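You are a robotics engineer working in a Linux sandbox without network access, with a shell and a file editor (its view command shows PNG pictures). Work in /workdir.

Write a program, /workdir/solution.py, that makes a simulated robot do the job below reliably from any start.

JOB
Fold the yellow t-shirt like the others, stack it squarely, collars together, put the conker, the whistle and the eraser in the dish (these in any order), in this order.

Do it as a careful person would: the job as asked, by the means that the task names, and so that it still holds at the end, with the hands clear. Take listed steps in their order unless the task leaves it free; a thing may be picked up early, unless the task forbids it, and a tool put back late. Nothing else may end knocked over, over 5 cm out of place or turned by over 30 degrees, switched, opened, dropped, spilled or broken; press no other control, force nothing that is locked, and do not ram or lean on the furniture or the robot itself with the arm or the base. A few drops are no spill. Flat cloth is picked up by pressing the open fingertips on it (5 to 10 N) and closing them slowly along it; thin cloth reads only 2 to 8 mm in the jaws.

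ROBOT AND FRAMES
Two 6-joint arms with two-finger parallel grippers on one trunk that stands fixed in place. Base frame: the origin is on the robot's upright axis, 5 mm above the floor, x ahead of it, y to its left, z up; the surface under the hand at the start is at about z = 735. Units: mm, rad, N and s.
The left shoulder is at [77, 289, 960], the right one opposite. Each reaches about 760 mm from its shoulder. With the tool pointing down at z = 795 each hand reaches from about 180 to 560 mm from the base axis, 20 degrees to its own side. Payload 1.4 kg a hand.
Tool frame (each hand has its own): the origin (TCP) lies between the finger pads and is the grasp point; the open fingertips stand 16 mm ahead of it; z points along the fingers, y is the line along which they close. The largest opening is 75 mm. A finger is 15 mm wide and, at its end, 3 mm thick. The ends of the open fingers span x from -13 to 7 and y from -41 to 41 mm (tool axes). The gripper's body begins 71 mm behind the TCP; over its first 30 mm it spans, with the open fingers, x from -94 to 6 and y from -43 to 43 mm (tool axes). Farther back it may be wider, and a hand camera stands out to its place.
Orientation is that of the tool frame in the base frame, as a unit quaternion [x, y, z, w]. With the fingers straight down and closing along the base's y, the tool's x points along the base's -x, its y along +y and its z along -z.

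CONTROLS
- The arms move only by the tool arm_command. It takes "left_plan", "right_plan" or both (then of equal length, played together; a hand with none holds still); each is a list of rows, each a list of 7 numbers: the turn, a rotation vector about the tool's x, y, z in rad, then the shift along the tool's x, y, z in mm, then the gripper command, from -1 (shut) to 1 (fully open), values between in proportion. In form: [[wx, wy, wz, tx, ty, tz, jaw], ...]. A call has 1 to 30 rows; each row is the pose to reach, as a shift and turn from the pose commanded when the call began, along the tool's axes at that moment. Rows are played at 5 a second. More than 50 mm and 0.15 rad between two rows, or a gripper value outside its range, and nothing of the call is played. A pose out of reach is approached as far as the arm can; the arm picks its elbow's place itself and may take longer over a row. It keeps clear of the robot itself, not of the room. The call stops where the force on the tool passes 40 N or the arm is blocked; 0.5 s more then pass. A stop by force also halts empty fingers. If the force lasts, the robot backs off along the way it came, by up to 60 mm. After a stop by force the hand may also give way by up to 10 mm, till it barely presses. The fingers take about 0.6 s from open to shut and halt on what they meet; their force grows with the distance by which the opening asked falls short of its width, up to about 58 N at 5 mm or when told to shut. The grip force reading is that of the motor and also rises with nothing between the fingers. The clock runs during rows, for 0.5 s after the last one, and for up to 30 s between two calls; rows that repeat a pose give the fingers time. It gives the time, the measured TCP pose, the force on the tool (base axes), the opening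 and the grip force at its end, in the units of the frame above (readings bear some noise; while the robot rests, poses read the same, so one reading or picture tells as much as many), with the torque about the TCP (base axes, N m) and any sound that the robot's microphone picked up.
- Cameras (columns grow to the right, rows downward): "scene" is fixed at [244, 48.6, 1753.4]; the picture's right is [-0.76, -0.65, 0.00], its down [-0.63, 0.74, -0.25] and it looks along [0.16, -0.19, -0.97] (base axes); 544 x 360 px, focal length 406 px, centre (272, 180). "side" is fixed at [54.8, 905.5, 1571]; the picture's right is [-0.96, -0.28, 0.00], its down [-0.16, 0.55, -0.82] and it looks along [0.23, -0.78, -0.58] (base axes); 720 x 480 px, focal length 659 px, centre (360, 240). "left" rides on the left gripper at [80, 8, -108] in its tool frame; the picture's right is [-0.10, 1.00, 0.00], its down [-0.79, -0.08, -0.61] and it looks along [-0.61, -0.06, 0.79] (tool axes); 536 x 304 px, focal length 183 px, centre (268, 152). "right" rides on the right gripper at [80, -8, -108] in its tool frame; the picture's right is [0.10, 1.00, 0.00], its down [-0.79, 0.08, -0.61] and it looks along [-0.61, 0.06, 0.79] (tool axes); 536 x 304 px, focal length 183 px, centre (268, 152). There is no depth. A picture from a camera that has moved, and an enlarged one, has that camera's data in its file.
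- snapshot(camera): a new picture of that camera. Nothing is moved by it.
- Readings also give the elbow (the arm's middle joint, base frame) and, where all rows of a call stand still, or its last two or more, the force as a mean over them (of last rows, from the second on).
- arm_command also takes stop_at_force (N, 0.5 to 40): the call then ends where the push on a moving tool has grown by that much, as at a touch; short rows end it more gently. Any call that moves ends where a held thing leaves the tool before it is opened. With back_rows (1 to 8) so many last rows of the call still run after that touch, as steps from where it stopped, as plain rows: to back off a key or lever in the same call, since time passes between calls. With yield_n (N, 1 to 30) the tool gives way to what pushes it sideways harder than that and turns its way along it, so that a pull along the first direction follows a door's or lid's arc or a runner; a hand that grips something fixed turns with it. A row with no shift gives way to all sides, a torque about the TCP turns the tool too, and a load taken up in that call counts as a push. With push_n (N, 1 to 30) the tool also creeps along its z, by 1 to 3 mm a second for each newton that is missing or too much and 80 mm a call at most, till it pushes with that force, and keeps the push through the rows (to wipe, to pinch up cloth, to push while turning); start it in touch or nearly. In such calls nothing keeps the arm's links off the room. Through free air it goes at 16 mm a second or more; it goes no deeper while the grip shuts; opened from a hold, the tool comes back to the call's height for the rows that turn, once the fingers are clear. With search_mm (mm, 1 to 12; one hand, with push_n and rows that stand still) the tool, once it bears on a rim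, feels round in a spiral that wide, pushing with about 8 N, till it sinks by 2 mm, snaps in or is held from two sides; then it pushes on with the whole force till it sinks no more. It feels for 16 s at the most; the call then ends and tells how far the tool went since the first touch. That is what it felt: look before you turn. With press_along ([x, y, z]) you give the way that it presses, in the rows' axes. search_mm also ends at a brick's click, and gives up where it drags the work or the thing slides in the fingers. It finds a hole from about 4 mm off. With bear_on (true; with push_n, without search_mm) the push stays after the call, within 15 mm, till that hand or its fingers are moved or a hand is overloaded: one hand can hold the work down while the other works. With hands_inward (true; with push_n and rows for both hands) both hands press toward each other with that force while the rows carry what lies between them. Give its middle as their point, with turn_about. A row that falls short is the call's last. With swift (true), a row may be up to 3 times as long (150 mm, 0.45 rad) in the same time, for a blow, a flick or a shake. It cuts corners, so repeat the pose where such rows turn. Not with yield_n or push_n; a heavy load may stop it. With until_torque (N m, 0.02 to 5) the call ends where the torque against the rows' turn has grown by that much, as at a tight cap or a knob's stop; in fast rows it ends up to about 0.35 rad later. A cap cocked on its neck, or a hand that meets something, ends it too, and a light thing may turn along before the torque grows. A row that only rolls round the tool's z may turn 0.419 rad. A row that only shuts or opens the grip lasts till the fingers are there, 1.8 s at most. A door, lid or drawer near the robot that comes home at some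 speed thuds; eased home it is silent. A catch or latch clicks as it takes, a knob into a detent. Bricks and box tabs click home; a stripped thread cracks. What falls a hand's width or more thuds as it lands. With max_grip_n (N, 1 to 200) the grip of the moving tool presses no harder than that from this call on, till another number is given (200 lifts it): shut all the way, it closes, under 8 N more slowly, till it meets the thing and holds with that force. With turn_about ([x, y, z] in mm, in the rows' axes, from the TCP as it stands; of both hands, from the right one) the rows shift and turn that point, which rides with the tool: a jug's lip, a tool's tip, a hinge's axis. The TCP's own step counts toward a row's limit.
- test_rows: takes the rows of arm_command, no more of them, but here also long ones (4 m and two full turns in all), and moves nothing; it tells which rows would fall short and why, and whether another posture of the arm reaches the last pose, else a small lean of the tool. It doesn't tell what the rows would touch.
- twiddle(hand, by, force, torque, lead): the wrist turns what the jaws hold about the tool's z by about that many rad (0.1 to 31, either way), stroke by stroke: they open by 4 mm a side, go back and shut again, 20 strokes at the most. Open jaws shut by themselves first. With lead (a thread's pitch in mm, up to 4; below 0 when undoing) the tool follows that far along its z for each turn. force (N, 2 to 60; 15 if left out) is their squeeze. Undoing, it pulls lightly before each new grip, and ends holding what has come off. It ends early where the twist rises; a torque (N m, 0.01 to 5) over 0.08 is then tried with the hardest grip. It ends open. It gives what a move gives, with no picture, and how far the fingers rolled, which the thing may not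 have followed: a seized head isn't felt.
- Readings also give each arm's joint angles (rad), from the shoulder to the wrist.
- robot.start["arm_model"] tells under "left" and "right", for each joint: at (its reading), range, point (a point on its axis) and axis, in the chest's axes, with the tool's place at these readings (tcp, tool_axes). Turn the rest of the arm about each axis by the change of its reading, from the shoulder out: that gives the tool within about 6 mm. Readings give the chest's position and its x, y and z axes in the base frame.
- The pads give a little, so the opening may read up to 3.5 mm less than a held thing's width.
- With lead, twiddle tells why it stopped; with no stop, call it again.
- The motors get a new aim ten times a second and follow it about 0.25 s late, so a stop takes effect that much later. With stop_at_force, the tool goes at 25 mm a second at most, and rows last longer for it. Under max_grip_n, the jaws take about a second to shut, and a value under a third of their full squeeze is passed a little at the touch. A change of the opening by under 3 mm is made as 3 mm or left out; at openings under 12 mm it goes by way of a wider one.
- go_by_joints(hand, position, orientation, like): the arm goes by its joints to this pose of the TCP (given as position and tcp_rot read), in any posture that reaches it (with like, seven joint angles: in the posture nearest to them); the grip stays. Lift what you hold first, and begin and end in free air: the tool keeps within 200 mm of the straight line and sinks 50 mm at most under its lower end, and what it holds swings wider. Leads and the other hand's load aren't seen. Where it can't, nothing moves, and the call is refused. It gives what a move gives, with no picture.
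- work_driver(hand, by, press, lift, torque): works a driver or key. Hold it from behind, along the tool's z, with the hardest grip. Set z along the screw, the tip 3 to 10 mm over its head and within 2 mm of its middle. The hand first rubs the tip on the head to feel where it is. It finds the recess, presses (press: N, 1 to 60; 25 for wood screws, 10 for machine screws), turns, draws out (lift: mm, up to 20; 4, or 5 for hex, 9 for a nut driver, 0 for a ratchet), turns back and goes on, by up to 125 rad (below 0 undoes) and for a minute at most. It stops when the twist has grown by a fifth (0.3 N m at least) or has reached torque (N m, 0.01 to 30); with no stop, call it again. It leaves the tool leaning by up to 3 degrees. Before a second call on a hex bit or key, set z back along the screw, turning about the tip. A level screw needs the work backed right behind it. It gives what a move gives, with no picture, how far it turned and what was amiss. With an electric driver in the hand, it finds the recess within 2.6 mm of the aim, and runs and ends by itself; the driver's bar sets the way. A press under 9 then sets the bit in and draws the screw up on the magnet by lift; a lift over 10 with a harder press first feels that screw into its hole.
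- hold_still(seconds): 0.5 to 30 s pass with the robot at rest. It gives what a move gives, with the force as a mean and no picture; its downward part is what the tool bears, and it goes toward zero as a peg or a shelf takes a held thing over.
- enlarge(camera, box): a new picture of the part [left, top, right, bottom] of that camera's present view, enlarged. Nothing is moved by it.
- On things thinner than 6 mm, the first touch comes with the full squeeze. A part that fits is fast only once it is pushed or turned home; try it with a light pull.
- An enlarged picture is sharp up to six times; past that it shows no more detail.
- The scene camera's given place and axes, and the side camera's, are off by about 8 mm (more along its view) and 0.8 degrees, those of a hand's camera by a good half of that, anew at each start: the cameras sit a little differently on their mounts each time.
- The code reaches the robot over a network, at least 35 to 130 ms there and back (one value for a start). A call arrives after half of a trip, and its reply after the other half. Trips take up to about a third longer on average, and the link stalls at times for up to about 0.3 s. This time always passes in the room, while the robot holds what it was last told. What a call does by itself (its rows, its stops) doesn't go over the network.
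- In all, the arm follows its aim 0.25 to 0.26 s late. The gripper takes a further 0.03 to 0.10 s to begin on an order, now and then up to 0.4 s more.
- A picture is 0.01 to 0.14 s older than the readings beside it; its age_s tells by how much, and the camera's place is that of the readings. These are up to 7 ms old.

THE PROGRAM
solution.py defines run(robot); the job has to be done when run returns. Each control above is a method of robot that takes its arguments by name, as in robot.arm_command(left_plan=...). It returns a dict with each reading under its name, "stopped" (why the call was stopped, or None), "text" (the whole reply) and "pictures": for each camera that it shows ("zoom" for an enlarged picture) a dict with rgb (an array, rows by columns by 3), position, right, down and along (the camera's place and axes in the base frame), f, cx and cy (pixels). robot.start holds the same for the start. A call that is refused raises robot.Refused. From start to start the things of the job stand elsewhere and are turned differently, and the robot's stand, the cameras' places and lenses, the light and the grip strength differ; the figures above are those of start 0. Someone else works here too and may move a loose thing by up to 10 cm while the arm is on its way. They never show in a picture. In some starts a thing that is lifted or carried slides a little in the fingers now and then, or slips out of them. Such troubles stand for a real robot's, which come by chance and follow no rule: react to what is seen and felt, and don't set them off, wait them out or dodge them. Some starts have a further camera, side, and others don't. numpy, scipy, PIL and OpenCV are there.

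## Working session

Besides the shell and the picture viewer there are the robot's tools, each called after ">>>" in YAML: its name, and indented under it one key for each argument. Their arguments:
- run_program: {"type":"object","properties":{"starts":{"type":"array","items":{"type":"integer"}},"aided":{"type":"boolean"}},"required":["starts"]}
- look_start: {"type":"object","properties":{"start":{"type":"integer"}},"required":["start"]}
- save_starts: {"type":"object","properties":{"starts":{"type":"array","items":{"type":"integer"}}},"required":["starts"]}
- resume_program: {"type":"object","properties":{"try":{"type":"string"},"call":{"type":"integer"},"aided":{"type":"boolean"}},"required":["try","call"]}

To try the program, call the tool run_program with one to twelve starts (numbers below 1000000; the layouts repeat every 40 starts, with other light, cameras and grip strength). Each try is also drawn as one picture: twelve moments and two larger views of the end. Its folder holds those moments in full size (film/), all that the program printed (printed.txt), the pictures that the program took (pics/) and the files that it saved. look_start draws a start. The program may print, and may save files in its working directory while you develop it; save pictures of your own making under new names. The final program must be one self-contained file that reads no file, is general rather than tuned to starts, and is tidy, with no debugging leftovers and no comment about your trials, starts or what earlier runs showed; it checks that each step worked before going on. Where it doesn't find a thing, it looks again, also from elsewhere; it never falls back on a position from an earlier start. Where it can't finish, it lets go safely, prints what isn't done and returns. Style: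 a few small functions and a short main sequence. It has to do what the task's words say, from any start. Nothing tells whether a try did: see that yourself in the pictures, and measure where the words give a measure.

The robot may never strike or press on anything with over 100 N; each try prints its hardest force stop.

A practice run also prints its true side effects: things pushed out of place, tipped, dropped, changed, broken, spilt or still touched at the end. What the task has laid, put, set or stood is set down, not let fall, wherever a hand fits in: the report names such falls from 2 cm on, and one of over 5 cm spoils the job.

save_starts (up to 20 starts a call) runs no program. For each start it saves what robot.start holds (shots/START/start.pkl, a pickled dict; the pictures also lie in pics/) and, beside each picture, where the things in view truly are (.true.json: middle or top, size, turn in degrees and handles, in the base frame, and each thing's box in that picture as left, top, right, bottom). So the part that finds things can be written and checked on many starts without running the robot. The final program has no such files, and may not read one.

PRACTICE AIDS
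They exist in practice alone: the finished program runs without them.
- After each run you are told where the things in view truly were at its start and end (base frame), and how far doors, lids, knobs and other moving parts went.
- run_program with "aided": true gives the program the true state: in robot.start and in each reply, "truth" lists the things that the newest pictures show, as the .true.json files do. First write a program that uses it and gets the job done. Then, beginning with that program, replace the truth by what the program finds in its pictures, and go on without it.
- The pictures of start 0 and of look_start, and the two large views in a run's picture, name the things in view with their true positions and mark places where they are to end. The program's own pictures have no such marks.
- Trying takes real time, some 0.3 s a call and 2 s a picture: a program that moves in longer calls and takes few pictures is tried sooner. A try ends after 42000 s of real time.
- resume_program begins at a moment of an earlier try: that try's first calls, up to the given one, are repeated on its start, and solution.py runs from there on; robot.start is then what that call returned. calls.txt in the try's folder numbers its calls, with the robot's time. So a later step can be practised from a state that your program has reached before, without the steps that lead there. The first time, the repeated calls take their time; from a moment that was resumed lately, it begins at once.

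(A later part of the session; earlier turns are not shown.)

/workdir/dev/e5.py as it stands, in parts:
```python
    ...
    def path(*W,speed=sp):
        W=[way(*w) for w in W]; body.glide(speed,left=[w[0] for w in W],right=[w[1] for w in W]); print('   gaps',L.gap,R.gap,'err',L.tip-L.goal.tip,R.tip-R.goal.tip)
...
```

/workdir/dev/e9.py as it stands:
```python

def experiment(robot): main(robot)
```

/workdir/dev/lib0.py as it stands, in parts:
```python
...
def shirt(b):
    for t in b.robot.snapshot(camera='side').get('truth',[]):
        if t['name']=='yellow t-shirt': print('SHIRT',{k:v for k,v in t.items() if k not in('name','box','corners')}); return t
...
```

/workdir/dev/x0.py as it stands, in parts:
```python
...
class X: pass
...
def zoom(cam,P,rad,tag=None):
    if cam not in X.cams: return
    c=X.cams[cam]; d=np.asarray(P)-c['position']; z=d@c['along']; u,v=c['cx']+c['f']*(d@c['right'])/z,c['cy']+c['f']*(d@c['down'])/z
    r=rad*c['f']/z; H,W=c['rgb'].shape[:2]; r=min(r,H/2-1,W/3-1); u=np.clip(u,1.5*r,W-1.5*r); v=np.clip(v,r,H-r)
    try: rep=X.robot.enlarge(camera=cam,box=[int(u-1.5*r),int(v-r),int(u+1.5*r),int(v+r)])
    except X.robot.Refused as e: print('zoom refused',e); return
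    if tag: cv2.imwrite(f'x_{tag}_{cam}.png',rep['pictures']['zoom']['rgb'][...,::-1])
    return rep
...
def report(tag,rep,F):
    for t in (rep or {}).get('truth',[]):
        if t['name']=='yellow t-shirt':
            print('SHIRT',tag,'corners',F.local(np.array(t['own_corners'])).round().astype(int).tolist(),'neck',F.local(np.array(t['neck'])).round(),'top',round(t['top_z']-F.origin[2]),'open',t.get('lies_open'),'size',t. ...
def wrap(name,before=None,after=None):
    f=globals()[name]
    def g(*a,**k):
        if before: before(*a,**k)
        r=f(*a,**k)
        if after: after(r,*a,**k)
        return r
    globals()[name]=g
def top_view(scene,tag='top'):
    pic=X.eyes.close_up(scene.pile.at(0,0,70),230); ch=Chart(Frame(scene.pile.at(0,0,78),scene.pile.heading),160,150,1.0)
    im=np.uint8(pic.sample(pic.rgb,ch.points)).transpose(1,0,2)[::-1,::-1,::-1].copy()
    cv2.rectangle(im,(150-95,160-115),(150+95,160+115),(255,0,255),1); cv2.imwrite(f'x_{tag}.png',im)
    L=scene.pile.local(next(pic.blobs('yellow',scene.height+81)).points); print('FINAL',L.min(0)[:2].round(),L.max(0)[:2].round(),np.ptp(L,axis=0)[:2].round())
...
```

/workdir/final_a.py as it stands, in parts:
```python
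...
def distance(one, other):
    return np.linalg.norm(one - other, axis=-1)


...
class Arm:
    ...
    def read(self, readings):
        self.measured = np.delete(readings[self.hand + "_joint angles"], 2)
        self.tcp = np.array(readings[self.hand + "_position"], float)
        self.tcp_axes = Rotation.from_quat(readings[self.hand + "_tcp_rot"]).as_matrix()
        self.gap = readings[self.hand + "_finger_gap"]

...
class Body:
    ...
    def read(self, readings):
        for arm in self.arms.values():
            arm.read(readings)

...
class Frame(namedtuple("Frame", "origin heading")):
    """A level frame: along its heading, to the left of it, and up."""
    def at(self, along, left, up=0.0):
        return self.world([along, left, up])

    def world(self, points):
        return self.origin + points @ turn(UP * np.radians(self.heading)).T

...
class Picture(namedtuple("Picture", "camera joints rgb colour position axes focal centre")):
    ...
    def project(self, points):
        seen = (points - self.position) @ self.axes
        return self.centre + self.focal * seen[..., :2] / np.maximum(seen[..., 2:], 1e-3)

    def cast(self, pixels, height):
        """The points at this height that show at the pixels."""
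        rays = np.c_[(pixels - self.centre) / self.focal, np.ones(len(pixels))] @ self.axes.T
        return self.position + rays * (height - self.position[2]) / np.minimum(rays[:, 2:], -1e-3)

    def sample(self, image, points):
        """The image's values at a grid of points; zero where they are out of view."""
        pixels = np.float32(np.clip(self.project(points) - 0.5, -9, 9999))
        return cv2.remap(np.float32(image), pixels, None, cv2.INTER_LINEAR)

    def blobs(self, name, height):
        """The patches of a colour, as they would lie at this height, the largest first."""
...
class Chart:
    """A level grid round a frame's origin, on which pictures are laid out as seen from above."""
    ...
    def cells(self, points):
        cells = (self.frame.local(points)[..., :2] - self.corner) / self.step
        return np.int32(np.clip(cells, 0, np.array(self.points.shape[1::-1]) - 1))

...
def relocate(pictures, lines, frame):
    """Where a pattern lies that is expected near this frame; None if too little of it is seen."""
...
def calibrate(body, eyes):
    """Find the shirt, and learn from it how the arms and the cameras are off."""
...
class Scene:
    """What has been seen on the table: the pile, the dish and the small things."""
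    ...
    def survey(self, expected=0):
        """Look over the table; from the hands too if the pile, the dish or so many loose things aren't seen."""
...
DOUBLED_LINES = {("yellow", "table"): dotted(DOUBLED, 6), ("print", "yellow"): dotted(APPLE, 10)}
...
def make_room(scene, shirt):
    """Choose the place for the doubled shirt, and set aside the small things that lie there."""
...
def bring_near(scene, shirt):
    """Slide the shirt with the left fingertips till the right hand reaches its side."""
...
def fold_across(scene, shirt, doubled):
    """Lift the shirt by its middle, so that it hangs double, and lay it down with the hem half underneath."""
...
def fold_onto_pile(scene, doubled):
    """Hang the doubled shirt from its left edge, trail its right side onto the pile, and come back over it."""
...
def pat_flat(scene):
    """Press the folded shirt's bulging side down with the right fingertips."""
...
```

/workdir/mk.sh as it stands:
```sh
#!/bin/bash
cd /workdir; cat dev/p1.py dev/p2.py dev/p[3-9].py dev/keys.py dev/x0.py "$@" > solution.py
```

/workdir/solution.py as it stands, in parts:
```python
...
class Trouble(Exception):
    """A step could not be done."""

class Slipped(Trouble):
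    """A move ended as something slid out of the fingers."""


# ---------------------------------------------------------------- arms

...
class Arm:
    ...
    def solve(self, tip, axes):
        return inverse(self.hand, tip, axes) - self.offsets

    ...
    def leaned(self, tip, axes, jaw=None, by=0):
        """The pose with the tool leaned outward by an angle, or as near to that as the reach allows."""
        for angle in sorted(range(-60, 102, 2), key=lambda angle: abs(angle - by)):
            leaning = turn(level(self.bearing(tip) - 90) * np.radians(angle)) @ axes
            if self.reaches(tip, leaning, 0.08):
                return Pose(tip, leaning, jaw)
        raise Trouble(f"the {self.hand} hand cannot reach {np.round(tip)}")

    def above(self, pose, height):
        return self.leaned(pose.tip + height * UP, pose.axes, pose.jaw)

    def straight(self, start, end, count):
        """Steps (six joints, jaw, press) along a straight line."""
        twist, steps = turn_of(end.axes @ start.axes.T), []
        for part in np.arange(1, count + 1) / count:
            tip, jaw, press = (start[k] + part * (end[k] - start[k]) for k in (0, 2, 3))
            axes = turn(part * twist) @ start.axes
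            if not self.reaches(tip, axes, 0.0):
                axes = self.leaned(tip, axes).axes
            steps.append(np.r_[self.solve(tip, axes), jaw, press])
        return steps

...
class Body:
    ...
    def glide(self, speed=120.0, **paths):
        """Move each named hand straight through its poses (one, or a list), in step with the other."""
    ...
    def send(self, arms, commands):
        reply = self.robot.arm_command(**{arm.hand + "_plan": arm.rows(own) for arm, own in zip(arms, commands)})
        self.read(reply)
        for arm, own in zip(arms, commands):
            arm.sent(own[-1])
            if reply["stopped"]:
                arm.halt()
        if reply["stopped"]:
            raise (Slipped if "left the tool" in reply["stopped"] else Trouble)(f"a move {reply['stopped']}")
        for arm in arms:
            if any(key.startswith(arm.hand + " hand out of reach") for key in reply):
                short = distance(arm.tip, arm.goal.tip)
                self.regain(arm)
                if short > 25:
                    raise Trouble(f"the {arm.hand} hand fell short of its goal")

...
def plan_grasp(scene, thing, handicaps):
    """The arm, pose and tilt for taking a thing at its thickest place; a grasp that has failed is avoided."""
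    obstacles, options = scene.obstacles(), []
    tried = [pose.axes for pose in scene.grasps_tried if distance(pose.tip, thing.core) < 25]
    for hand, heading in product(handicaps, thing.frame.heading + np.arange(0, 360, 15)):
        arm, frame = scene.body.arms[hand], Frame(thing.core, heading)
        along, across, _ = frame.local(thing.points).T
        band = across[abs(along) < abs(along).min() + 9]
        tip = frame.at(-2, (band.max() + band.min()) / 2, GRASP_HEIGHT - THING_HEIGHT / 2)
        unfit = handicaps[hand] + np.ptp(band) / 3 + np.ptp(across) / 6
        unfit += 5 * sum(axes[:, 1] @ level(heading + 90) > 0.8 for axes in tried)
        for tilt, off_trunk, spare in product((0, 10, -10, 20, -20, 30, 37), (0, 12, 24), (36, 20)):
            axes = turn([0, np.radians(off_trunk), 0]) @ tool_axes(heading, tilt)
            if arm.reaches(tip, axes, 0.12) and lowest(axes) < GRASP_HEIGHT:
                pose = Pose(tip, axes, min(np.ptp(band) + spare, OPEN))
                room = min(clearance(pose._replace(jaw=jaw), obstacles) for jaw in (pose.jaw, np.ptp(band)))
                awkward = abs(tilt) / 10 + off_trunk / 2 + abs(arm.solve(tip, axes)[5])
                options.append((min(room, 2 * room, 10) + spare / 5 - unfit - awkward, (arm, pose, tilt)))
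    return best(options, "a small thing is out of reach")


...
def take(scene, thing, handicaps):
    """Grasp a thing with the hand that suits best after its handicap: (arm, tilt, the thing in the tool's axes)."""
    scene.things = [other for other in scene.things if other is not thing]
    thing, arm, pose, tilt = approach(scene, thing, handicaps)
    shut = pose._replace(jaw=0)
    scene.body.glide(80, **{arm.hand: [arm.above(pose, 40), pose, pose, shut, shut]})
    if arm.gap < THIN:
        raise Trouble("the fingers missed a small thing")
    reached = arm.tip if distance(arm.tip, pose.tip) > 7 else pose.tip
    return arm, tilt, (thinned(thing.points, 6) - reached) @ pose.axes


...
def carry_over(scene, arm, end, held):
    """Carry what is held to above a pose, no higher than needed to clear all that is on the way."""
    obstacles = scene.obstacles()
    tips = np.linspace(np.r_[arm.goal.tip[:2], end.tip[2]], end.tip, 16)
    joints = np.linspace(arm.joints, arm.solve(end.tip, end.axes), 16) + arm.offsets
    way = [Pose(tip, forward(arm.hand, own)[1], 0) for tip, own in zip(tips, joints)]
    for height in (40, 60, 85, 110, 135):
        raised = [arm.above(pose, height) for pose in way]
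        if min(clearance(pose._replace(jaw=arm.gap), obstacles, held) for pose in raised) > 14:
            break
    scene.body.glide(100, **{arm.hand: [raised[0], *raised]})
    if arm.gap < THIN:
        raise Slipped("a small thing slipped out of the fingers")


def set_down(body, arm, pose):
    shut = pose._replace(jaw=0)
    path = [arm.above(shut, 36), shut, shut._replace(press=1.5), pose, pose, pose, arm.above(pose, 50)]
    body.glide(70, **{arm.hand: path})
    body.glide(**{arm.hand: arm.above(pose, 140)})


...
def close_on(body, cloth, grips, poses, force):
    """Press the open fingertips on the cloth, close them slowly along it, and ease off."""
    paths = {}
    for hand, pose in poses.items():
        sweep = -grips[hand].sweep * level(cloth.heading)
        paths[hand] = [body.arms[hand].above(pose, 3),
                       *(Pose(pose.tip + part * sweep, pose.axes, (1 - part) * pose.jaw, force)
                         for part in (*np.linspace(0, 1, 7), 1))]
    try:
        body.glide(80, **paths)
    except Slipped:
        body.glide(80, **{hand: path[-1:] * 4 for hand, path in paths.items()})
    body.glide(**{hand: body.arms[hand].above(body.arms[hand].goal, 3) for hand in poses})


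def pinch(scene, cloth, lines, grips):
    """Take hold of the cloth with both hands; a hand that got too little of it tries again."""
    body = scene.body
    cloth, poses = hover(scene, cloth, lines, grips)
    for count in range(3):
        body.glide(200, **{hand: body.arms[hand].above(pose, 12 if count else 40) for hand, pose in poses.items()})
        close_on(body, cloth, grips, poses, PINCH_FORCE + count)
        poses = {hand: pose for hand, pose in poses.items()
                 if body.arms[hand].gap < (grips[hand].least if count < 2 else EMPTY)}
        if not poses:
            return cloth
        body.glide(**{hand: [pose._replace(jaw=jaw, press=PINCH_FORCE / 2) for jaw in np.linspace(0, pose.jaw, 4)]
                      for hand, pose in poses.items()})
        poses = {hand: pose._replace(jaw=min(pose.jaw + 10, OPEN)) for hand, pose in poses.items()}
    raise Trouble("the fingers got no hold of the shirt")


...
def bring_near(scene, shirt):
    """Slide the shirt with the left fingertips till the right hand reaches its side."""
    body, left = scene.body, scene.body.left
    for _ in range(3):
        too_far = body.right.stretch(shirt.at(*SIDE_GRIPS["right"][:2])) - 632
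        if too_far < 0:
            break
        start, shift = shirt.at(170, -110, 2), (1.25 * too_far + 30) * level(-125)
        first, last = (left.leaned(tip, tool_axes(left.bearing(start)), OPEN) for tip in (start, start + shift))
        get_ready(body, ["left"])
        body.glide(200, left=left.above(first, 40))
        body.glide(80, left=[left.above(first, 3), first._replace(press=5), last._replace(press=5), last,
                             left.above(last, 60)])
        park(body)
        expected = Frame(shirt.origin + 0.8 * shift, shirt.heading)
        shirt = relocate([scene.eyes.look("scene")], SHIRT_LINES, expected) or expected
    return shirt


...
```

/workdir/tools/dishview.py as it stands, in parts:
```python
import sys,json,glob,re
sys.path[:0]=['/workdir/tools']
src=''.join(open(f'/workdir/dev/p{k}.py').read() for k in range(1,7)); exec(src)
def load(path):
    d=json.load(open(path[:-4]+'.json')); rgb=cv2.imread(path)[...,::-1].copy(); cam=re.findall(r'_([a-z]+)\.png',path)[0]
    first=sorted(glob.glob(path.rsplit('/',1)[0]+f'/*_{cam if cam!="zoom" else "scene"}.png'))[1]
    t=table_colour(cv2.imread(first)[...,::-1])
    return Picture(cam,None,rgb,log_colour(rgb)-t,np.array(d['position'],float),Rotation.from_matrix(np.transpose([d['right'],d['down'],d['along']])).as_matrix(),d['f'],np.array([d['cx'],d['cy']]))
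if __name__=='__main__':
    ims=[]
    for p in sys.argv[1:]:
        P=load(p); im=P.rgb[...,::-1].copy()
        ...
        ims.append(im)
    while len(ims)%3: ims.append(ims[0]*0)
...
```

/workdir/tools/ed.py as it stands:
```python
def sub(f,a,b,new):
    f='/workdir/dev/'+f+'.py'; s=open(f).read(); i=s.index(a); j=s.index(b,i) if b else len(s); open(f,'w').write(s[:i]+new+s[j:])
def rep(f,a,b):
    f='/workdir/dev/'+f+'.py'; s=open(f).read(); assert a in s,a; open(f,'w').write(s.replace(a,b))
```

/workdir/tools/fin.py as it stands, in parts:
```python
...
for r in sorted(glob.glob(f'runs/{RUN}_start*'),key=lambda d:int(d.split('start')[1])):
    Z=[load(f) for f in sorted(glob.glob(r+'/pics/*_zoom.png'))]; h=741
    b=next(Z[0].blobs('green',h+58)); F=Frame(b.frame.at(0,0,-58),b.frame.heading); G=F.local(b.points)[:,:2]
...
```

View /workdir/view/a.png

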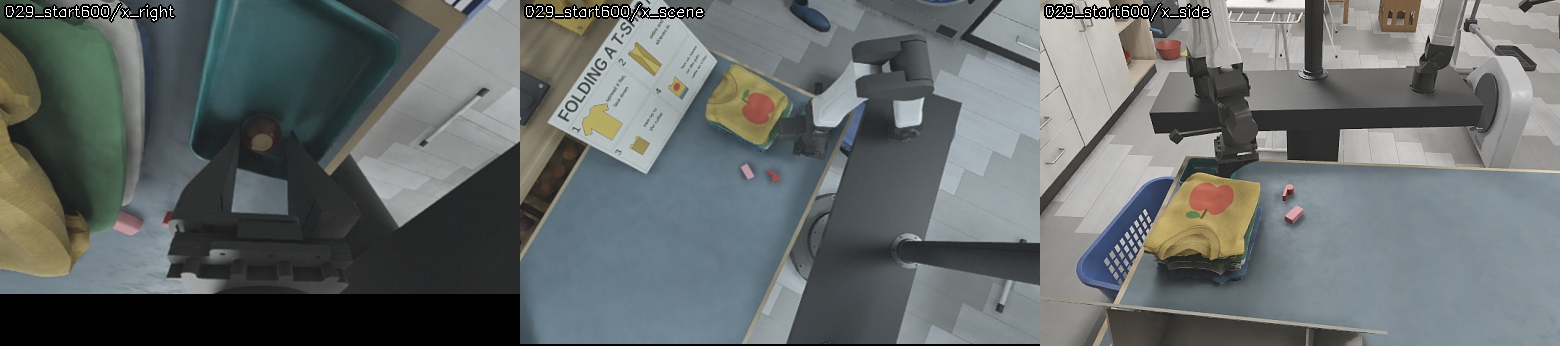

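```bash
cd /workdir; python3 - <<'EOF'
import sys; sys.path.insert(0,'tools')
from ed import *
rep('p1','''class Slipped(Trouble):
    """A move ended as something slid out of the fingers."""


''','')
rep('p1','''raise (Slipped if "left the tool" in reply["stopped"] else Trouble)(f"a move''','''raise Trouble(f"a move''')
rep('p5','raise Slipped(','raise Trouble(')
rep('p6','raise Slipped(','raise Trouble(')
rep('p6','    except Slipped:\n','    except Trouble:  # cloth that slides between the closing fingers may stop the move\n')
rep('p1','''    def straight(self''','''    def landing(self, pose):
        """The last poses on the way down to a pose, close together so that it is reached gently."""
        return [self.above(pose, height) for height in (14, 8, 3)]

    def straight(self''')
rep('p5','[arm.above(pose, 40), pose, pose, shut, shut]','[arm.above(pose, 40), *arm.landing(pose), pose, pose, shut, shut]')
rep('p5','''    path = [arm.above(shut, 36), shut, shut._replace(press=1.5), pose, pose, pose, arm.above(pose, 50)]
    body.glide(70, **{arm.hand: path})
''','''    down = [arm.above(shut, 36), *arm.landing(shut), shut, shut._replace(press=1.5)]
    body.glide(70, **{arm.hand: [*down, pose, pose, pose, arm.above(pose, 50)]})
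''')
rep('p6','[body.arms[hand].above(pose, 3),\n','[*body.arms[hand].landing(pose),\n')
rep('p6','12 if count else 40','14 if count else 40')
rep('p6','left=[left.above(first, 3), first','left=[*left.landing(first), first')
rep('p5','abs(arm.solve(tip, axes)[5])','abs(arm.solve(tip, axes)[5] - arm.joints[5])')
EOF
grep -n Slipped dev/p?.py dev/x0.py tools/fake.py; ./mk.sh dev/e9.py; tools/dry.sh "Not done"; cat dev/p[1-6].py > solution.py; cp solution.py final_b.py; awk 'length>120' solution.py; python3 -c "import solution"; md5sum solution.py; wc -l solution.py
```

```text
5a084e942bf8cd17eb04253967cdb297  solution.py
1224 solution.py
```

>>> run_program:
  starts: [20,21,22,23,24,25,26,27,28,29]

```text
start 20: the program ran to its end; ended at 294 s after 139 calls; force stops 0; side effects: none; picture: runs/030_start20/film.png
truly, at the start (base frame, mm): yellow t-shirt middle [460.0, 311.0, 747.0], its own corners (two of the hem, then the upper outer ends) [[215.0, 458.0, 746.0], [242.0, 126.0, 747.0], [593.0, 68.0, 748.0], [554.0, 571.0, 748.0]], the middle of its top edge [662.0, 327.0, 746.0], 100% lying open; conker middle [413.0, -15.0, 757.0], turned -90.0 degrees; finds dish top [403.0, -217.0, 749.0], turned -81.0 degrees; whistle middle [358.0, -89.0, 754.0], turned 63.0 degrees; eraser middle [297.0, 24.0, 753.0], turned 105.0 degrees; dish middle [403.0, -217.0, 759.0], turned -81.0 degrees; folded green t-shirt middle [597.0, -129.0, 797.0], turned -76.0 degrees; folded white t-shirt middle [603.0, -130.0, 775.0], turned -75.0 degrees; folded blue t-shirt middle [608.0, -124.0, 755.0], turned -78.0 degrees
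truly, at the end (base frame, mm): yellow t-shirt middle [580.0, -134.0, 820.0], its own corners (two of the hem, then the upper outer ends) [[670.0, -108.0, 809.0], [647.0, -105.0, 809.0], [571.0, -73.0, 808.0], [615.0, -165.0, 822.0]], the middle of its top edge [694.0, -110.0, 823.0], 28% lying open; conker middle [398.0, -187.0, 761.0], turned 55.0 degrees; finds dish top [403.0, -217.0, 749.0], turned -81.0 degrees; whistle middle [391.0, -244.0, 758.0], turned 106.0 degrees; eraser middle [430.0, -235.0, 757.0], turned -50.0 degrees

start 21: the program ran to its end; ended at 336 s after 154 calls; force stops 0; side effects: none; picture: runs/030_start21/film.png
truly, at the start (base frame, mm): yellow t-shirt middle [564.0, 347.0, 735.0], its own corners (two of the hem, then the upper outer ends) [[345.0, 530.0, 735.0], [320.0, 198.0, 735.0], [659.0, 86.0, 736.0], [697.0, 590.0, 736.0]], the middle of its top edge [766.0, 331.0, 734.0], 100% lying open; conker middle [408.0, 12.0, 745.0], turned -27.0 degrees; finds dish top [367.0, -172.0, 737.0], turned -91.0 degrees; whistle middle [327.0, -19.0, 742.0], turned 118.0 degrees; eraser middle [384.0, 152.0, 741.0], turned 8.0 degrees; dish middle [367.0, -172.0, 747.0], turned -91.0 degrees; folded green t-shirt middle [588.0, -97.0, 785.0], turned -95.0 degrees; folded white t-shirt middle [591.0, -107.0, 764.0], turned -94.0 degrees
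truly, at the end (base frame, mm): yellow t-shirt middle [581.0, -100.0, 810.0], its own corners (two of the hem, then the upper outer ends) [[671.0, -80.0, 797.0], [651.0, -94.0, 797.0], [612.0, -57.0, 796.0], [612.0, -141.0, 806.0]], the middle of its top edge [689.0, -95.0, 797.0], 27% lying open; conker middle [365.0, -139.0, 749.0], turned 77.0 degrees; finds dish top [367.0, -172.0, 737.0], turned -91.0 degrees; whistle middle [347.0, -193.0, 746.0], turned 137.0 degrees; eraser middle [378.0, -190.0, 745.0], turned 85.0 degrees

start 22: the program ran to its end; ended at 273 s after 131 calls; force stops 0; side effects: none; picture: runs/030_start22/film.png
truly, at the start (base frame, mm): yellow t-shirt middle [543.0, 237.0, 742.0], its own corners (two of the hem, then the upper outer ends) [[313.0, 407.0, 741.0], [309.0, 74.0, 742.0], [654.0, -17.0, 743.0], [661.0, 488.0, 743.0]], the middle of its top edge [745.0, 234.0, 741.0], 100% lying open; conker middle [403.0, -110.0, 752.0], turned 121.0 degrees; finds dish top [374.0, -277.0, 744.0], turned -94.0 degrees; whistle middle [332.0, -105.0, 749.0], turned -139.0 degrees; eraser middle [438.0, 18.0, 748.0], turned -14.0 degrees; dish middle [374.0, -277.0, 754.0], turned -94.0 degrees; folded green t-shirt middle [578.0, -176.0, 792.0], turned -86.0 degrees; folded white t-shirt middle [584.0, -182.0, 770.0], turned -85.0 degrees; folded blue t-shirt middle [587.0, -177.0, 750.0], turned -88.0 degrees
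truly, at the end (base frame, mm): yellow t-shirt middle [574.0, -179.0, 814.0], its own corners (two of the hem, then the upper outer ends) [[670.0, -148.0, 803.0], [685.0, -203.0, 804.0], [600.0, -121.0, 803.0], [602.0, -224.0, 812.0]], the middle of its top edge [676.0, -178.0, 809.0], 26% lying open; conker middle [374.0, -249.0, 756.0], turned -178.0 degrees; finds dish top [374.0, -277.0, 744.0], turned -94.0 degrees; whistle middle [389.0, -303.0, 753.0], turned 107.0 degrees; eraser middle [348.0, -302.0, 752.0], turned -121.0 degrees

start 23: the program ran to its end; ended at 380 s after 180 calls; force stops 0; side effects: none; picture: runs/030_start23/film.png
truly, at the start (base frame, mm): yellow t-shirt middle [561.0, 333.0, 742.0], its own corners (two of the hem, then the upper outer ends) [[344.0, 518.0, 742.0], [316.0, 186.0, 742.0], [654.0, 72.0, 743.0], [696.0, 575.0, 743.0]], the middle of its top edge [763.0, 316.0, 742.0], 100% lying open; conker middle [320.0, -30.0, 752.0], turned -92.0 degrees; finds dish top [372.0, -184.0, 744.0], turned -94.0 degrees; whistle middle [433.0, 36.0, 749.0], turned 69.0 degrees; eraser middle [334.0, 87.0, 748.0], turned 48.0 degrees; dish middle [372.0, -184.0, 754.0], turned -94.0 degrees; folded green t-shirt middle [574.0, -132.0, 792.0], turned -89.0 degrees; folded white t-shirt middle [580.0, -135.0, 771.0], turned -88.0 degrees; folded blue t-shirt middle [586.0, -130.0, 750.0], turned -90.0 degrees
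truly, at the end (base frame, mm): yellow t-shirt middle [567.0, -135.0, 815.0], its own corners (two of the hem, then the upper outer ends) [[669.0, -62.0, 804.0], [671.0, -128.0, 804.0], [576.0, -65.0, 803.0], [596.0, -170.0, 812.0]], the middle of its top edge [671.0, -140.0, 822.0], 25% lying open; conker middle [369.0, -155.0, 756.0], turned 13.0 degrees; finds dish top [372.0, -184.0, 744.0], turned -94.0 degrees; whistle middle [348.0, -206.0, 753.0], turned -71.0 degrees; eraser middle [390.0, -205.0, 752.0], turned 101.0 degrees
Trying again, as the fingers missed a small thing

start 24: the program ran to its end; ended at 340 s after 161 calls; force stops 0; side effects: none; picture: runs/030_start24/film.png
truly, at the start (base frame, mm): yellow t-shirt middle [480.0, 430.0, 746.0], its own corners (two of the hem, then the upper outer ends) [[241.0, 587.0, 746.0], [256.0, 254.0, 746.0], [605.0, 183.0, 747.0], [583.0, 687.0, 747.0]], the middle of its top edge [682.0, 439.0, 746.0], 100% lying open; conker middle [322.0, 94.0, 756.0], turned 171.0 degrees; finds dish top [401.0, -102.0, 748.0], turned -83.0 degrees; whistle middle [422.0, 39.0, 753.0], turned 8.0 degrees; eraser middle [502.0, 157.0, 752.0], turned -46.0 degrees; dish middle [401.0, -102.0, 758.0], turned -83.0 degrees; folded green t-shirt middle [593.0, 7.0, 796.0], turned -81.0 degrees; folded white t-shirt middle [600.0, 3.0, 775.0], turned -80.0 degrees
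truly, at the end (base frame, mm): yellow t-shirt middle [590.0, 6.0, 818.0], its own corners (two of the hem, then the upper outer ends) [[682.0, 54.0, 808.0], [695.0, 16.0, 808.0], [604.0, 64.0, 807.0], [625.0, -27.0, 818.0]], the middle of its top edge [702.0, 15.0, 821.0], 26% lying open; conker middle [397.0, -74.0, 760.0], turned 157.0 degrees; finds dish top [401.0, -102.0, 748.0], turned -83.0 degrees; whistle middle [426.0, -114.0, 757.0], turned 103.0 degrees; eraser middle [389.0, -127.0, 756.0], turned -96.0 degrees

start 25: the program ran to its end; ended at 264 s after 130 calls; force stops 0; side effects: none; picture: runs/030_start25/film.png
truly, at the start (base frame, mm): yellow t-shirt middle [497.0, 254.0, 736.0], its own corners (two of the hem, then the upper outer ends) [[273.0, 430.0, 735.0], [259.0, 97.0, 736.0], [602.0, -3.0, 736.0], [622.0, 501.0, 736.0]], the middle of its top edge [700.0, 245.0, 735.0], 100% lying open; conker middle [283.0, -32.0, 745.0], turned -23.0 degrees; finds dish top [312.0, -241.0, 737.0], turned -86.0 degrees; whistle middle [443.0, -7.0, 742.0], turned -127.0 degrees; eraser middle [343.0, -32.0, 741.0], turned 6.0 degrees; dish middle [312.0, -241.0, 747.0], turned -86.0 degrees; folded green t-shirt middle [532.0, -176.0, 785.0], turned -82.0 degrees; folded white t-shirt middle [538.0, -177.0, 764.0], turned -81.0 degrees; folded blue t-shirt middle [543.0, -172.0, 743.0], turned -84.0 degrees
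truly, at the end (base frame, mm): yellow t-shirt middle [523.0, -177.0, 810.0], its own corners (two of the hem, then the upper outer ends) [[616.0, -145.0, 797.0], [596.0, -152.0, 797.0], [551.0, -112.0, 797.0], [548.0, -208.0, 807.0]], the middle of its top edge [615.0, -147.0, 802.0], 26% lying open; conker middle [306.0, -211.0, 749.0], turned 84.0 degrees; finds dish top [312.0, -241.0, 737.0], turned -86.0 degrees; whistle middle [287.0, -263.0, 746.0], turned -78.0 degrees; eraser middle [326.0, -265.0, 745.0], turned 95.0 degrees

start 26: the program ran to its end; ended at 301 s after 150 calls; force stops 0; side effects: none; picture: runs/030_start26/film.png
truly, at the start (base frame, mm): yellow t-shirt middle [608.0, 279.0, 747.0], its own corners (two of the hem, then the upper outer ends) [[411.0, 485.0, 746.0], [350.0, 158.0, 747.0], [674.0, 10.0, 747.0], [767.0, 506.0, 747.0]], the middle of its top edge [807.0, 242.0, 746.0], 100% lying open; conker middle [304.0, -87.0, 756.0], turned 29.0 degrees; finds dish top [372.0, -205.0, 748.0], turned -96.0 degrees; whistle middle [383.0, -88.0, 753.0], turned 39.0 degrees; eraser middle [414.0, -1.0, 752.0], turned -132.0 degrees; dish middle [372.0, -205.0, 758.0], turned -96.0 degrees; folded green t-shirt middle [598.0, -102.0, 796.0], turned -104.0 degrees; folded white t-shirt middle [599.0, -114.0, 775.0], turned -102.0 degrees; folded blue t-shirt middle [605.0, -111.0, 754.0], turned -105.0 degrees
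truly, at the end (base frame, mm): yellow t-shirt middle [585.0, -104.0, 819.0], its own corners (two of the hem, then the upper outer ends) [[693.0, -86.0, 808.0], [690.0, -145.0, 808.0], [616.0, -52.0, 807.0], [596.0, -148.0, 816.0]], the middle of its top edge [680.0, -121.0, 821.0], 26% lying open; conker middle [369.0, -169.0, 760.0], turned -92.0 degrees; finds dish top [372.0, -205.0, 748.0], turned -96.0 degrees; whistle middle [350.0, -225.0, 757.0], turned -68.0 degrees; eraser middle [387.0, -228.0, 756.0], turned 101.0 degrees
Trying again, as a small thing is no longer where it was

start 27: the program ran to its end; ended at 297 s after 141 calls; force stops 0; side effects: none; picture: runs/030_start27/film.png
truly, at the start (base frame, mm): yellow t-shirt middle [547.0, 187.0, 733.0], its own corners (two of the hem, then the upper outer ends) [[343.0, 387.0, 732.0], [293.0, 57.0, 733.0], [623.0, -79.0, 733.0], [698.0, 420.0, 733.0]], the middle of its top edge [748.0, 157.0, 732.0], 100% lying open; conker middle [326.0, -188.0, 742.0], turned -96.0 degrees; finds dish top [306.0, -293.0, 734.0], turned -94.0 degrees; whistle middle [393.0, -11.0, 739.0], turned -30.0 degrees; eraser middle [320.0, -40.0, 738.0], turned -31.0 degrees; dish middle [306.0, -293.0, 744.0], turned -94.0 degrees; folded green t-shirt middle [537.0, -216.0, 782.0], turned -75.0 degrees; folded white t-shirt middle [543.0, -223.0, 761.0], turned -74.0 degrees; folded blue t-shirt middle [547.0, -214.0, 740.0], turned -77.0 degrees
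truly, at the end (base frame, mm): yellow t-shirt middle [536.0, -224.0, 805.0], its own corners (two of the hem, then the upper outer ends) [[609.0, -175.0, 801.0], [637.0, -224.0, 798.0], [620.0, -184.0, 794.0], [531.0, -273.0, 807.0]], the middle of its top edge [618.0, -158.0, 798.0], 28% lying open; conker middle [303.0, -255.0, 746.0], turned 71.0 degrees; finds dish top [305.0, -293.0, 734.0], turned -94.0 degrees; whistle middle [280.0, -307.0, 743.0], turned 118.0 degrees; eraser middle [314.0, -319.0, 742.0], turned -79.0 degrees; dish middle [305.0, -293.0, 744.0], turned -94.0 degrees

start 28: the program ran to its end; ended at 284 s after 136 calls; force stops 0; side effects: none; picture: runs/030_start28/film.png
truly, at the start (base frame, mm): yellow t-shirt middle [590.0, 242.0, 735.0], its own corners (two of the hem, then the upper outer ends) [[378.0, 432.0, 735.0], [342.0, 101.0, 735.0], [677.0, -21.0, 736.0], [731.0, 481.0, 736.0]], the middle of its top edge [792.0, 220.0, 735.0], 100% lying open; conker middle [426.0, -132.0, 745.0], turned 84.0 degrees; finds dish top [367.0, -267.0, 737.0], turned -94.0 degrees; whistle middle [332.0, -100.0, 742.0], turned 115.0 degrees; eraser middle [408.0, -29.0, 741.0], turned 103.0 degrees; dish middle [367.0, -267.0, 747.0], turned -94.0 degrees; folded green t-shirt middle [589.0, -164.0, 785.0], turned -90.0 degrees; folded white t-shirt middle [595.0, -168.0, 764.0], turned -89.0 degrees; folded blue t-shirt middle [599.0, -164.0, 743.0], turned -92.0 degrees
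truly, at the end (base frame, mm): yellow t-shirt middle [584.0, -172.0, 809.0], its own corners (two of the hem, then the upper outer ends) [[703.0, -121.0, 800.0], [698.0, -231.0, 793.0], [609.0, -158.0, 796.0], [587.0, -208.0, 811.0]], the middle of its top edge [673.0, -158.0, 824.0], 27% lying open; conker middle [361.0, -233.0, 749.0], turned 143.0 degrees; finds dish top [366.0, -267.0, 737.0], turned -95.0 degrees; whistle middle [380.0, -291.0, 746.0], turned 118.0 degrees; eraser middle [337.0, -279.0, 745.0], turned -79.0 degrees

start 29: the program ran to its end; ended at 308 s after 157 calls; force stops 0; side effects: none; picture: runs/030_start29/film.png
truly, at the start (base frame, mm): yellow t-shirt middle [651.0, 197.0, 735.0], its own corners (two of the hem, then the upper outer ends) [[440.0, 389.0, 734.0], [402.0, 58.0, 735.0], [736.0, -67.0, 735.0], [794.0, 435.0, 735.0]], the middle of its top edge [853.0, 174.0, 734.0], 100% lying open; conker middle [492.0, -180.0, 744.0], turned -107.0 degrees; finds dish top [434.0, -299.0, 736.0], turned -9.0 degrees; whistle middle [435.0, -13.0, 741.0], turned -144.0 degrees; eraser middle [405.0, 39.0, 740.0], turned -8.0 degrees; dish middle [434.0, -299.0, 746.0], turned -9.0 degrees
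truly, at the end (base frame, mm): yellow t-shirt middle [652.0, -197.0, 807.0], its own corners (two of the hem, then the upper outer ends) [[758.0, -123.0, 796.0], [764.0, -218.0, 796.0], [655.0, -142.0, 796.0], [678.0, -231.0, 808.0]], the middle of its top edge [754.0, -196.0, 804.0], 27% lying open; conker middle [397.0, -293.0, 748.0], turned -117.0 degrees; finds dish top [434.0, -299.0, 736.0], turned -9.0 degrees; whistle middle [462.0, -313.0, 745.0], turned -178.0 degrees; eraser middle [456.0, -282.0, 744.0], turned -9.0 degrees
```

```bash
cd /workdir; rm view/a.png; python3 tools/fin.py 030
```

```text
20 edges off [-19.  -2.] [-1.  7.] size [237. 188.] green [220. 178.]
21 edges off [-7. -8.] [10. -1.] size [237. 189.] green [221. 182.]
22 edges off [  6. -10.] [7. 1.] size [224. 192.] green [223. 181.]
23 edges off [4. 2.] [ 5. 10.] size [221. 187.] green [220. 178.]
24 edges off [ 2. -4.] [ 7. -0.] size [227. 187.] green [222. 183.]
25 edges off [-7.  3.] [4. 9.] size [233. 187.] green [222. 182.]
26 edges off [-1. -4.] [-5.  7.] size [212. 186.] green [217. 176.]
27 edges off [-6. -8.] [8. 1.] size [232. 188.] green [218. 179.]
28 edges off [  9. -17.] [4. 3.] size [214. 197.] green [218. 177.]
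29 edges off [ 7. -4.] [3. 8.] size [213. 190.] green [217. 178.]
```

View /workdir/view/a.png

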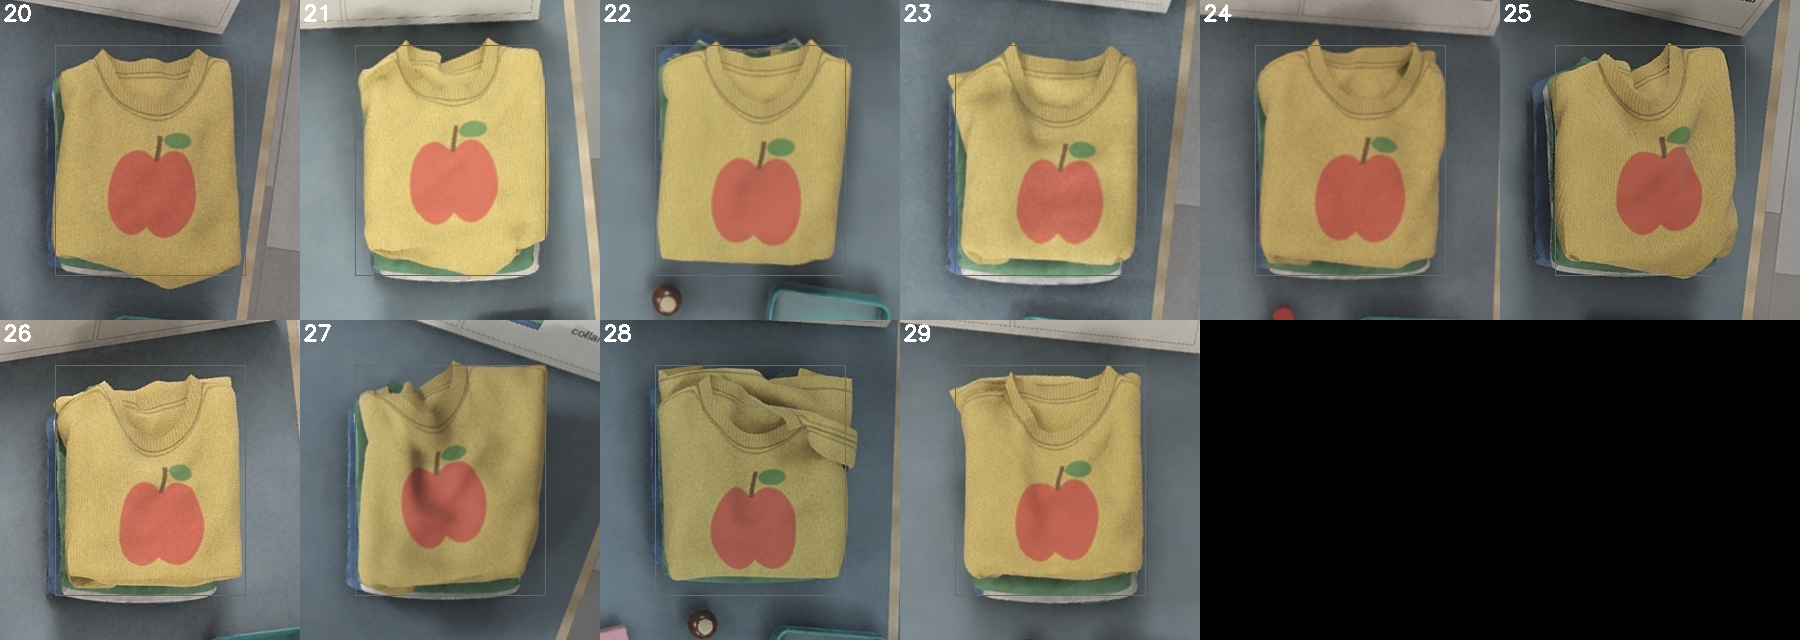

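```bash
cd /workdir; cat > tools/half.py <<'EOF'
"""rectified views of the doubled shirt (collar up), from the program's own close-ups"""
import sys,glob; DIRS=sys.argv[1:]; sys.argv=['x']; sys.path.insert(0,'/workdir/tools')
from dishview import *
tiles=[]
for r in DIRS:
    h=741; Z=[load(f) for f in sorted(glob.glob(r+'/pics/*_zoom.png'))]
    for P in Z:
        b=next(P.blobs('yellow',h))
        if b.length>440 and b.width<300: break
    a=min((x for x in P.blobs('print',h) if x.width>50),key=lambda x:distance(x.core,b.core))
    hd=(b.frame.heading)-90; F=Frame(Frame(a.core,hd).at(-289,0),hd); F=relocate([P],DOUBLED_LINES,F) or F
    ch=Chart(Frame(F.at(340,0,6),F.heading),160,290,1.3)
    im=np.uint8(P.sample(P.rgb,ch.points)).astype(float); im=np.uint8(np.clip((im-np.median(im[150:300,80:160],axis=(0,1)).mean())*1.8+140,0,255))[...,::-1].copy()
    for c,rw in ch.cells(F.world(DOUBLED_LINES['yellow','table'][::6])): im[rw,c]=(255,0,255)
    im=im.transpose(1,0,2)[::-1,::-1].copy(); cv2.putText(im,r.split('start')[1],(3,20),0,.7,(255,255,255),2); tiles.append(im)
    print(r[5:],F.at(422,77)[:2].round(),round(F.heading),end='; ')
while len(tiles)%4: tiles.append(tiles[0]*0)
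cv2.imwrite('view/a.png',np.vstack([np.hstack(tiles[k:k+4]) for k in range(0,len(tiles),4)]))
EOF
rm view/a.png; python3 tools/half.py runs/030_start* runs/028_start60[37]
```

```text
030_start20 [ 685. -271.] -75; 030_start21 [ 643. -236.] -94; 030_start22 [ 595. -340.] -88; 030_start23 [587. 170.] -97; 030_start24 [ 672. -133.] -81; 030_start25 [ 609. -352.] -79; 030_start26 [ 612. -285.] -100; 030_start27 [ 632. -359.] -74; Traceback (most recent call last):
  File "/workdir/tools/half.py", line 10, in <module>
    a=min((x for x in P.blobs('print',h) if x.width>50),key=lambda x:distance(x.core,b.core))
ValueError: min() iterable argument is empty
```

View /workdir/view/a.png

```text
The path /workdir/view/a.png does not exist. Please provide a valid path.
```

```bash
cd /workdir; python3 - <<'EOF'
s=open('tools/half.py').read()
s=s.replace("""        b=next(P.blobs('yellow',h))
        if b.length>440 and b.width<300: break
""","""        b=next(P.blobs('yellow',h))
        if b.length>400 and distance(P.project(b.core)/P.rgb.shape[1::-1],0.5)<0.12: break
""").replace("hd=(b.frame.heading)-90","hd=b.frame.heading-90")
open('tools/half.py','w').write(s)
EOF
python3 tools/half.py runs/030_start* runs/028_start60[37] 2>&1 | tail -3; python3 - <<'EOF'
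import sys,glob; sys.argv=['x']; sys.path.insert(0,'/workdir/tools')
from dishview import *
for f in sorted(glob.glob('runs/030_start28/pics/*_zoom.png'))[:3]:
    P=load(f); b=next(P.blobs('yellow',741)); print(f[-12:],round(b.length),round(b.width),round(b.frame.heading),b.core.round())
EOF
```

```text
030_start20 [484.  95.] -93; 030_start21 [ 643. -236.] -94; 030_start22 [ 595. -340.] -88; 030_start23 [ 634. -300.] -87; 030_start24 [ 672. -133.] -81; 030_start25 [503.  73.] -88; 030_start26 [ 612. -285.] -100; 030_start27 [506.  71.] -89; 030_start28 [ 598. -321.] -89; 030_start29 [ 726. -319.] -83; 028_start603 [ 607. -319.] -90; 028_start607 [ 665. -373.] -89; 045_zoom.png 514 232 -49 [497. 221. 741.]
074_zoom.png 373 230 1 [438. 159. 741.]
077_zoom.png 349 229 2 [441. 160. 741.]
```

```bash
cd /workdir; python3 - <<'EOF'
s=open('tools/half.py').read()
i=s.index("    h=741"); j=s.index("    ch=Chart")
s=s[:i]+'''    h=741; fs=sorted(glob.glob(r+'/pics/*_zoom.png')); n=[int(f[-12:-9]) for f in fs]
    P=load(next(f for f,a,b in zip(fs,n,n[1:]) if b-a<=3))
    c=P.cast(np.array([P.rgb.shape[1::-1]])/2,h)[0]
    F=Frame(Frame(c,-85).at(-335,0),-85); F=relocate([P],DOUBLED_LINES,F) or F; F=relocate([P],DOUBLED_LINES,F) or F
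'''+s[j:]
open('tools/half.py','w').write(s)
EOF
python3 tools/half.py runs/030_start* runs/028_start60[37] 2>&1 | tail -3
```

```text
030_start20 [484.  95.] -92; 030_start21 [483. 100.] -92; 030_start22 [509.  84.] -90; 030_start23 [502.  84.] -92; 030_start24 [489. 149.] -88; 030_start25 [503.  73.] -88; 030_start26 [500.  69.] -93; 030_start27 [506.  71.] -88; 030_start28 [486.  75.] -90; 030_start29 [565.  23.] -80; 028_start603 [500.  88.] -92; 028_start607 [542.  27.] -82; 
```

View /workdir/view/a.png

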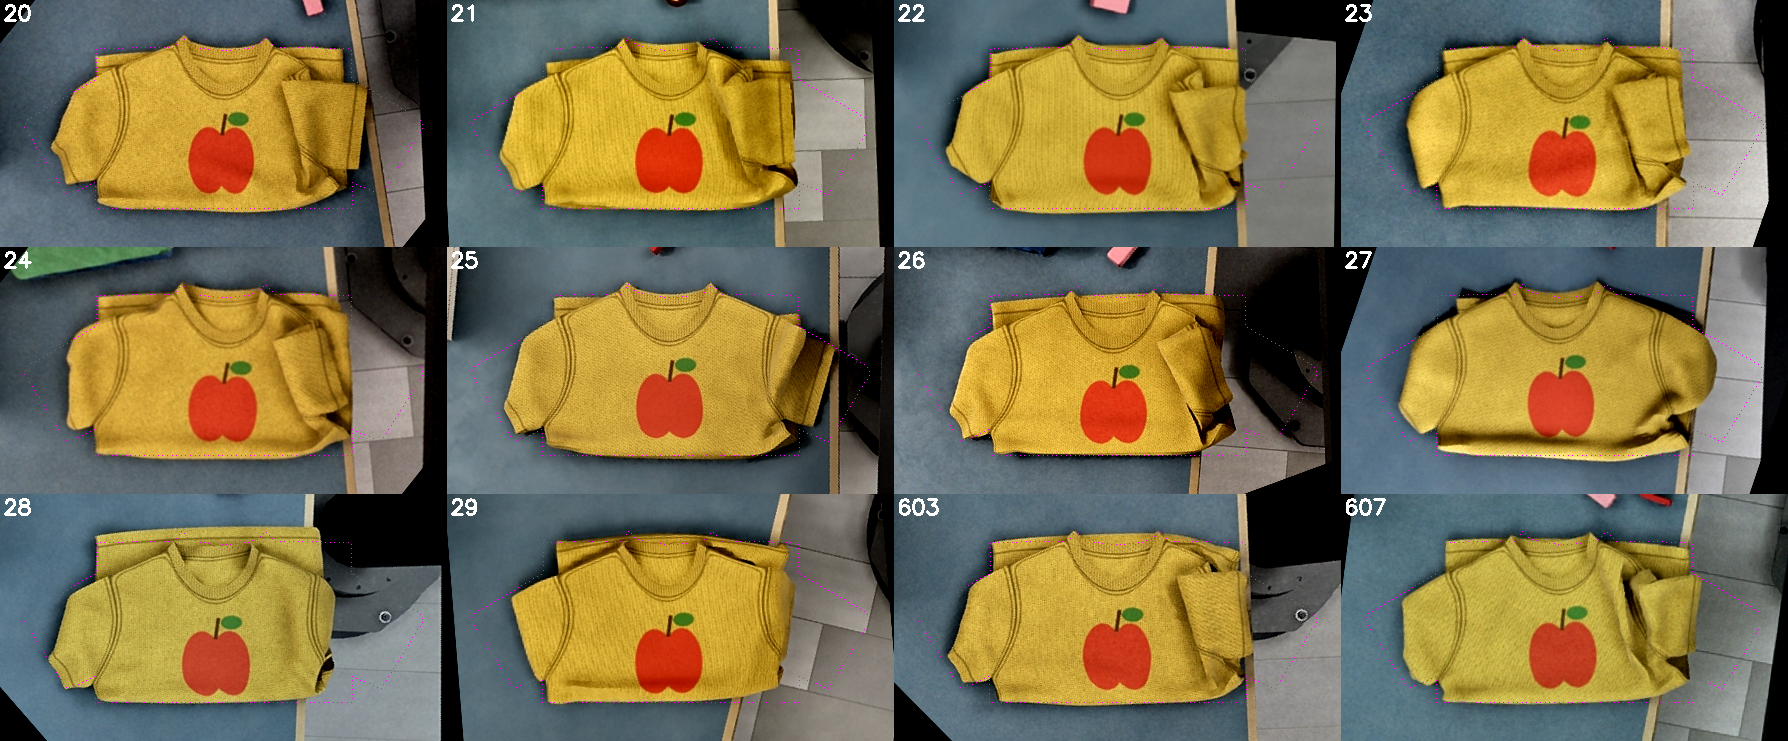

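```bash
cd /workdir; cat > dev/e11.py <<'EOF'

def cloth_only(robot):
    scene=Scene(robot); shirt=calibrate(scene.body,scene.eyes); scene.height=shirt.origin[2]; scene.survey(3)
    def more(r,body,*a):
        tag={3:'a',4:'b',5:'c',6:'d'}.get(X.c)
        if tag and not X.fake:
            report(tag,zoom('scene',scene.pile.at(0,0,150),240,'L'+tag),scene.pile)
            if tag=='d': zoom('side',scene.pile.at(0,0,100),200,'Ld')
    wrap('carry_cloth',None,more)
    place=make_room(scene,shirt); doubled=fold_across(scene,bring_near(scene,shirt),place); scene.survey()
    fold_onto_pile(scene,doubled); X.fake or top_view(scene,'pre'); pat_flat(scene)
def experiment(robot): cloth_only(robot)
EOF
./mk.sh dev/e11.py; python3 tools/fake.py 3 | tail -3
```

```text
START 3
PLAN [510.  77.] -90 rS 587 block 0 places 104
  time 152
```

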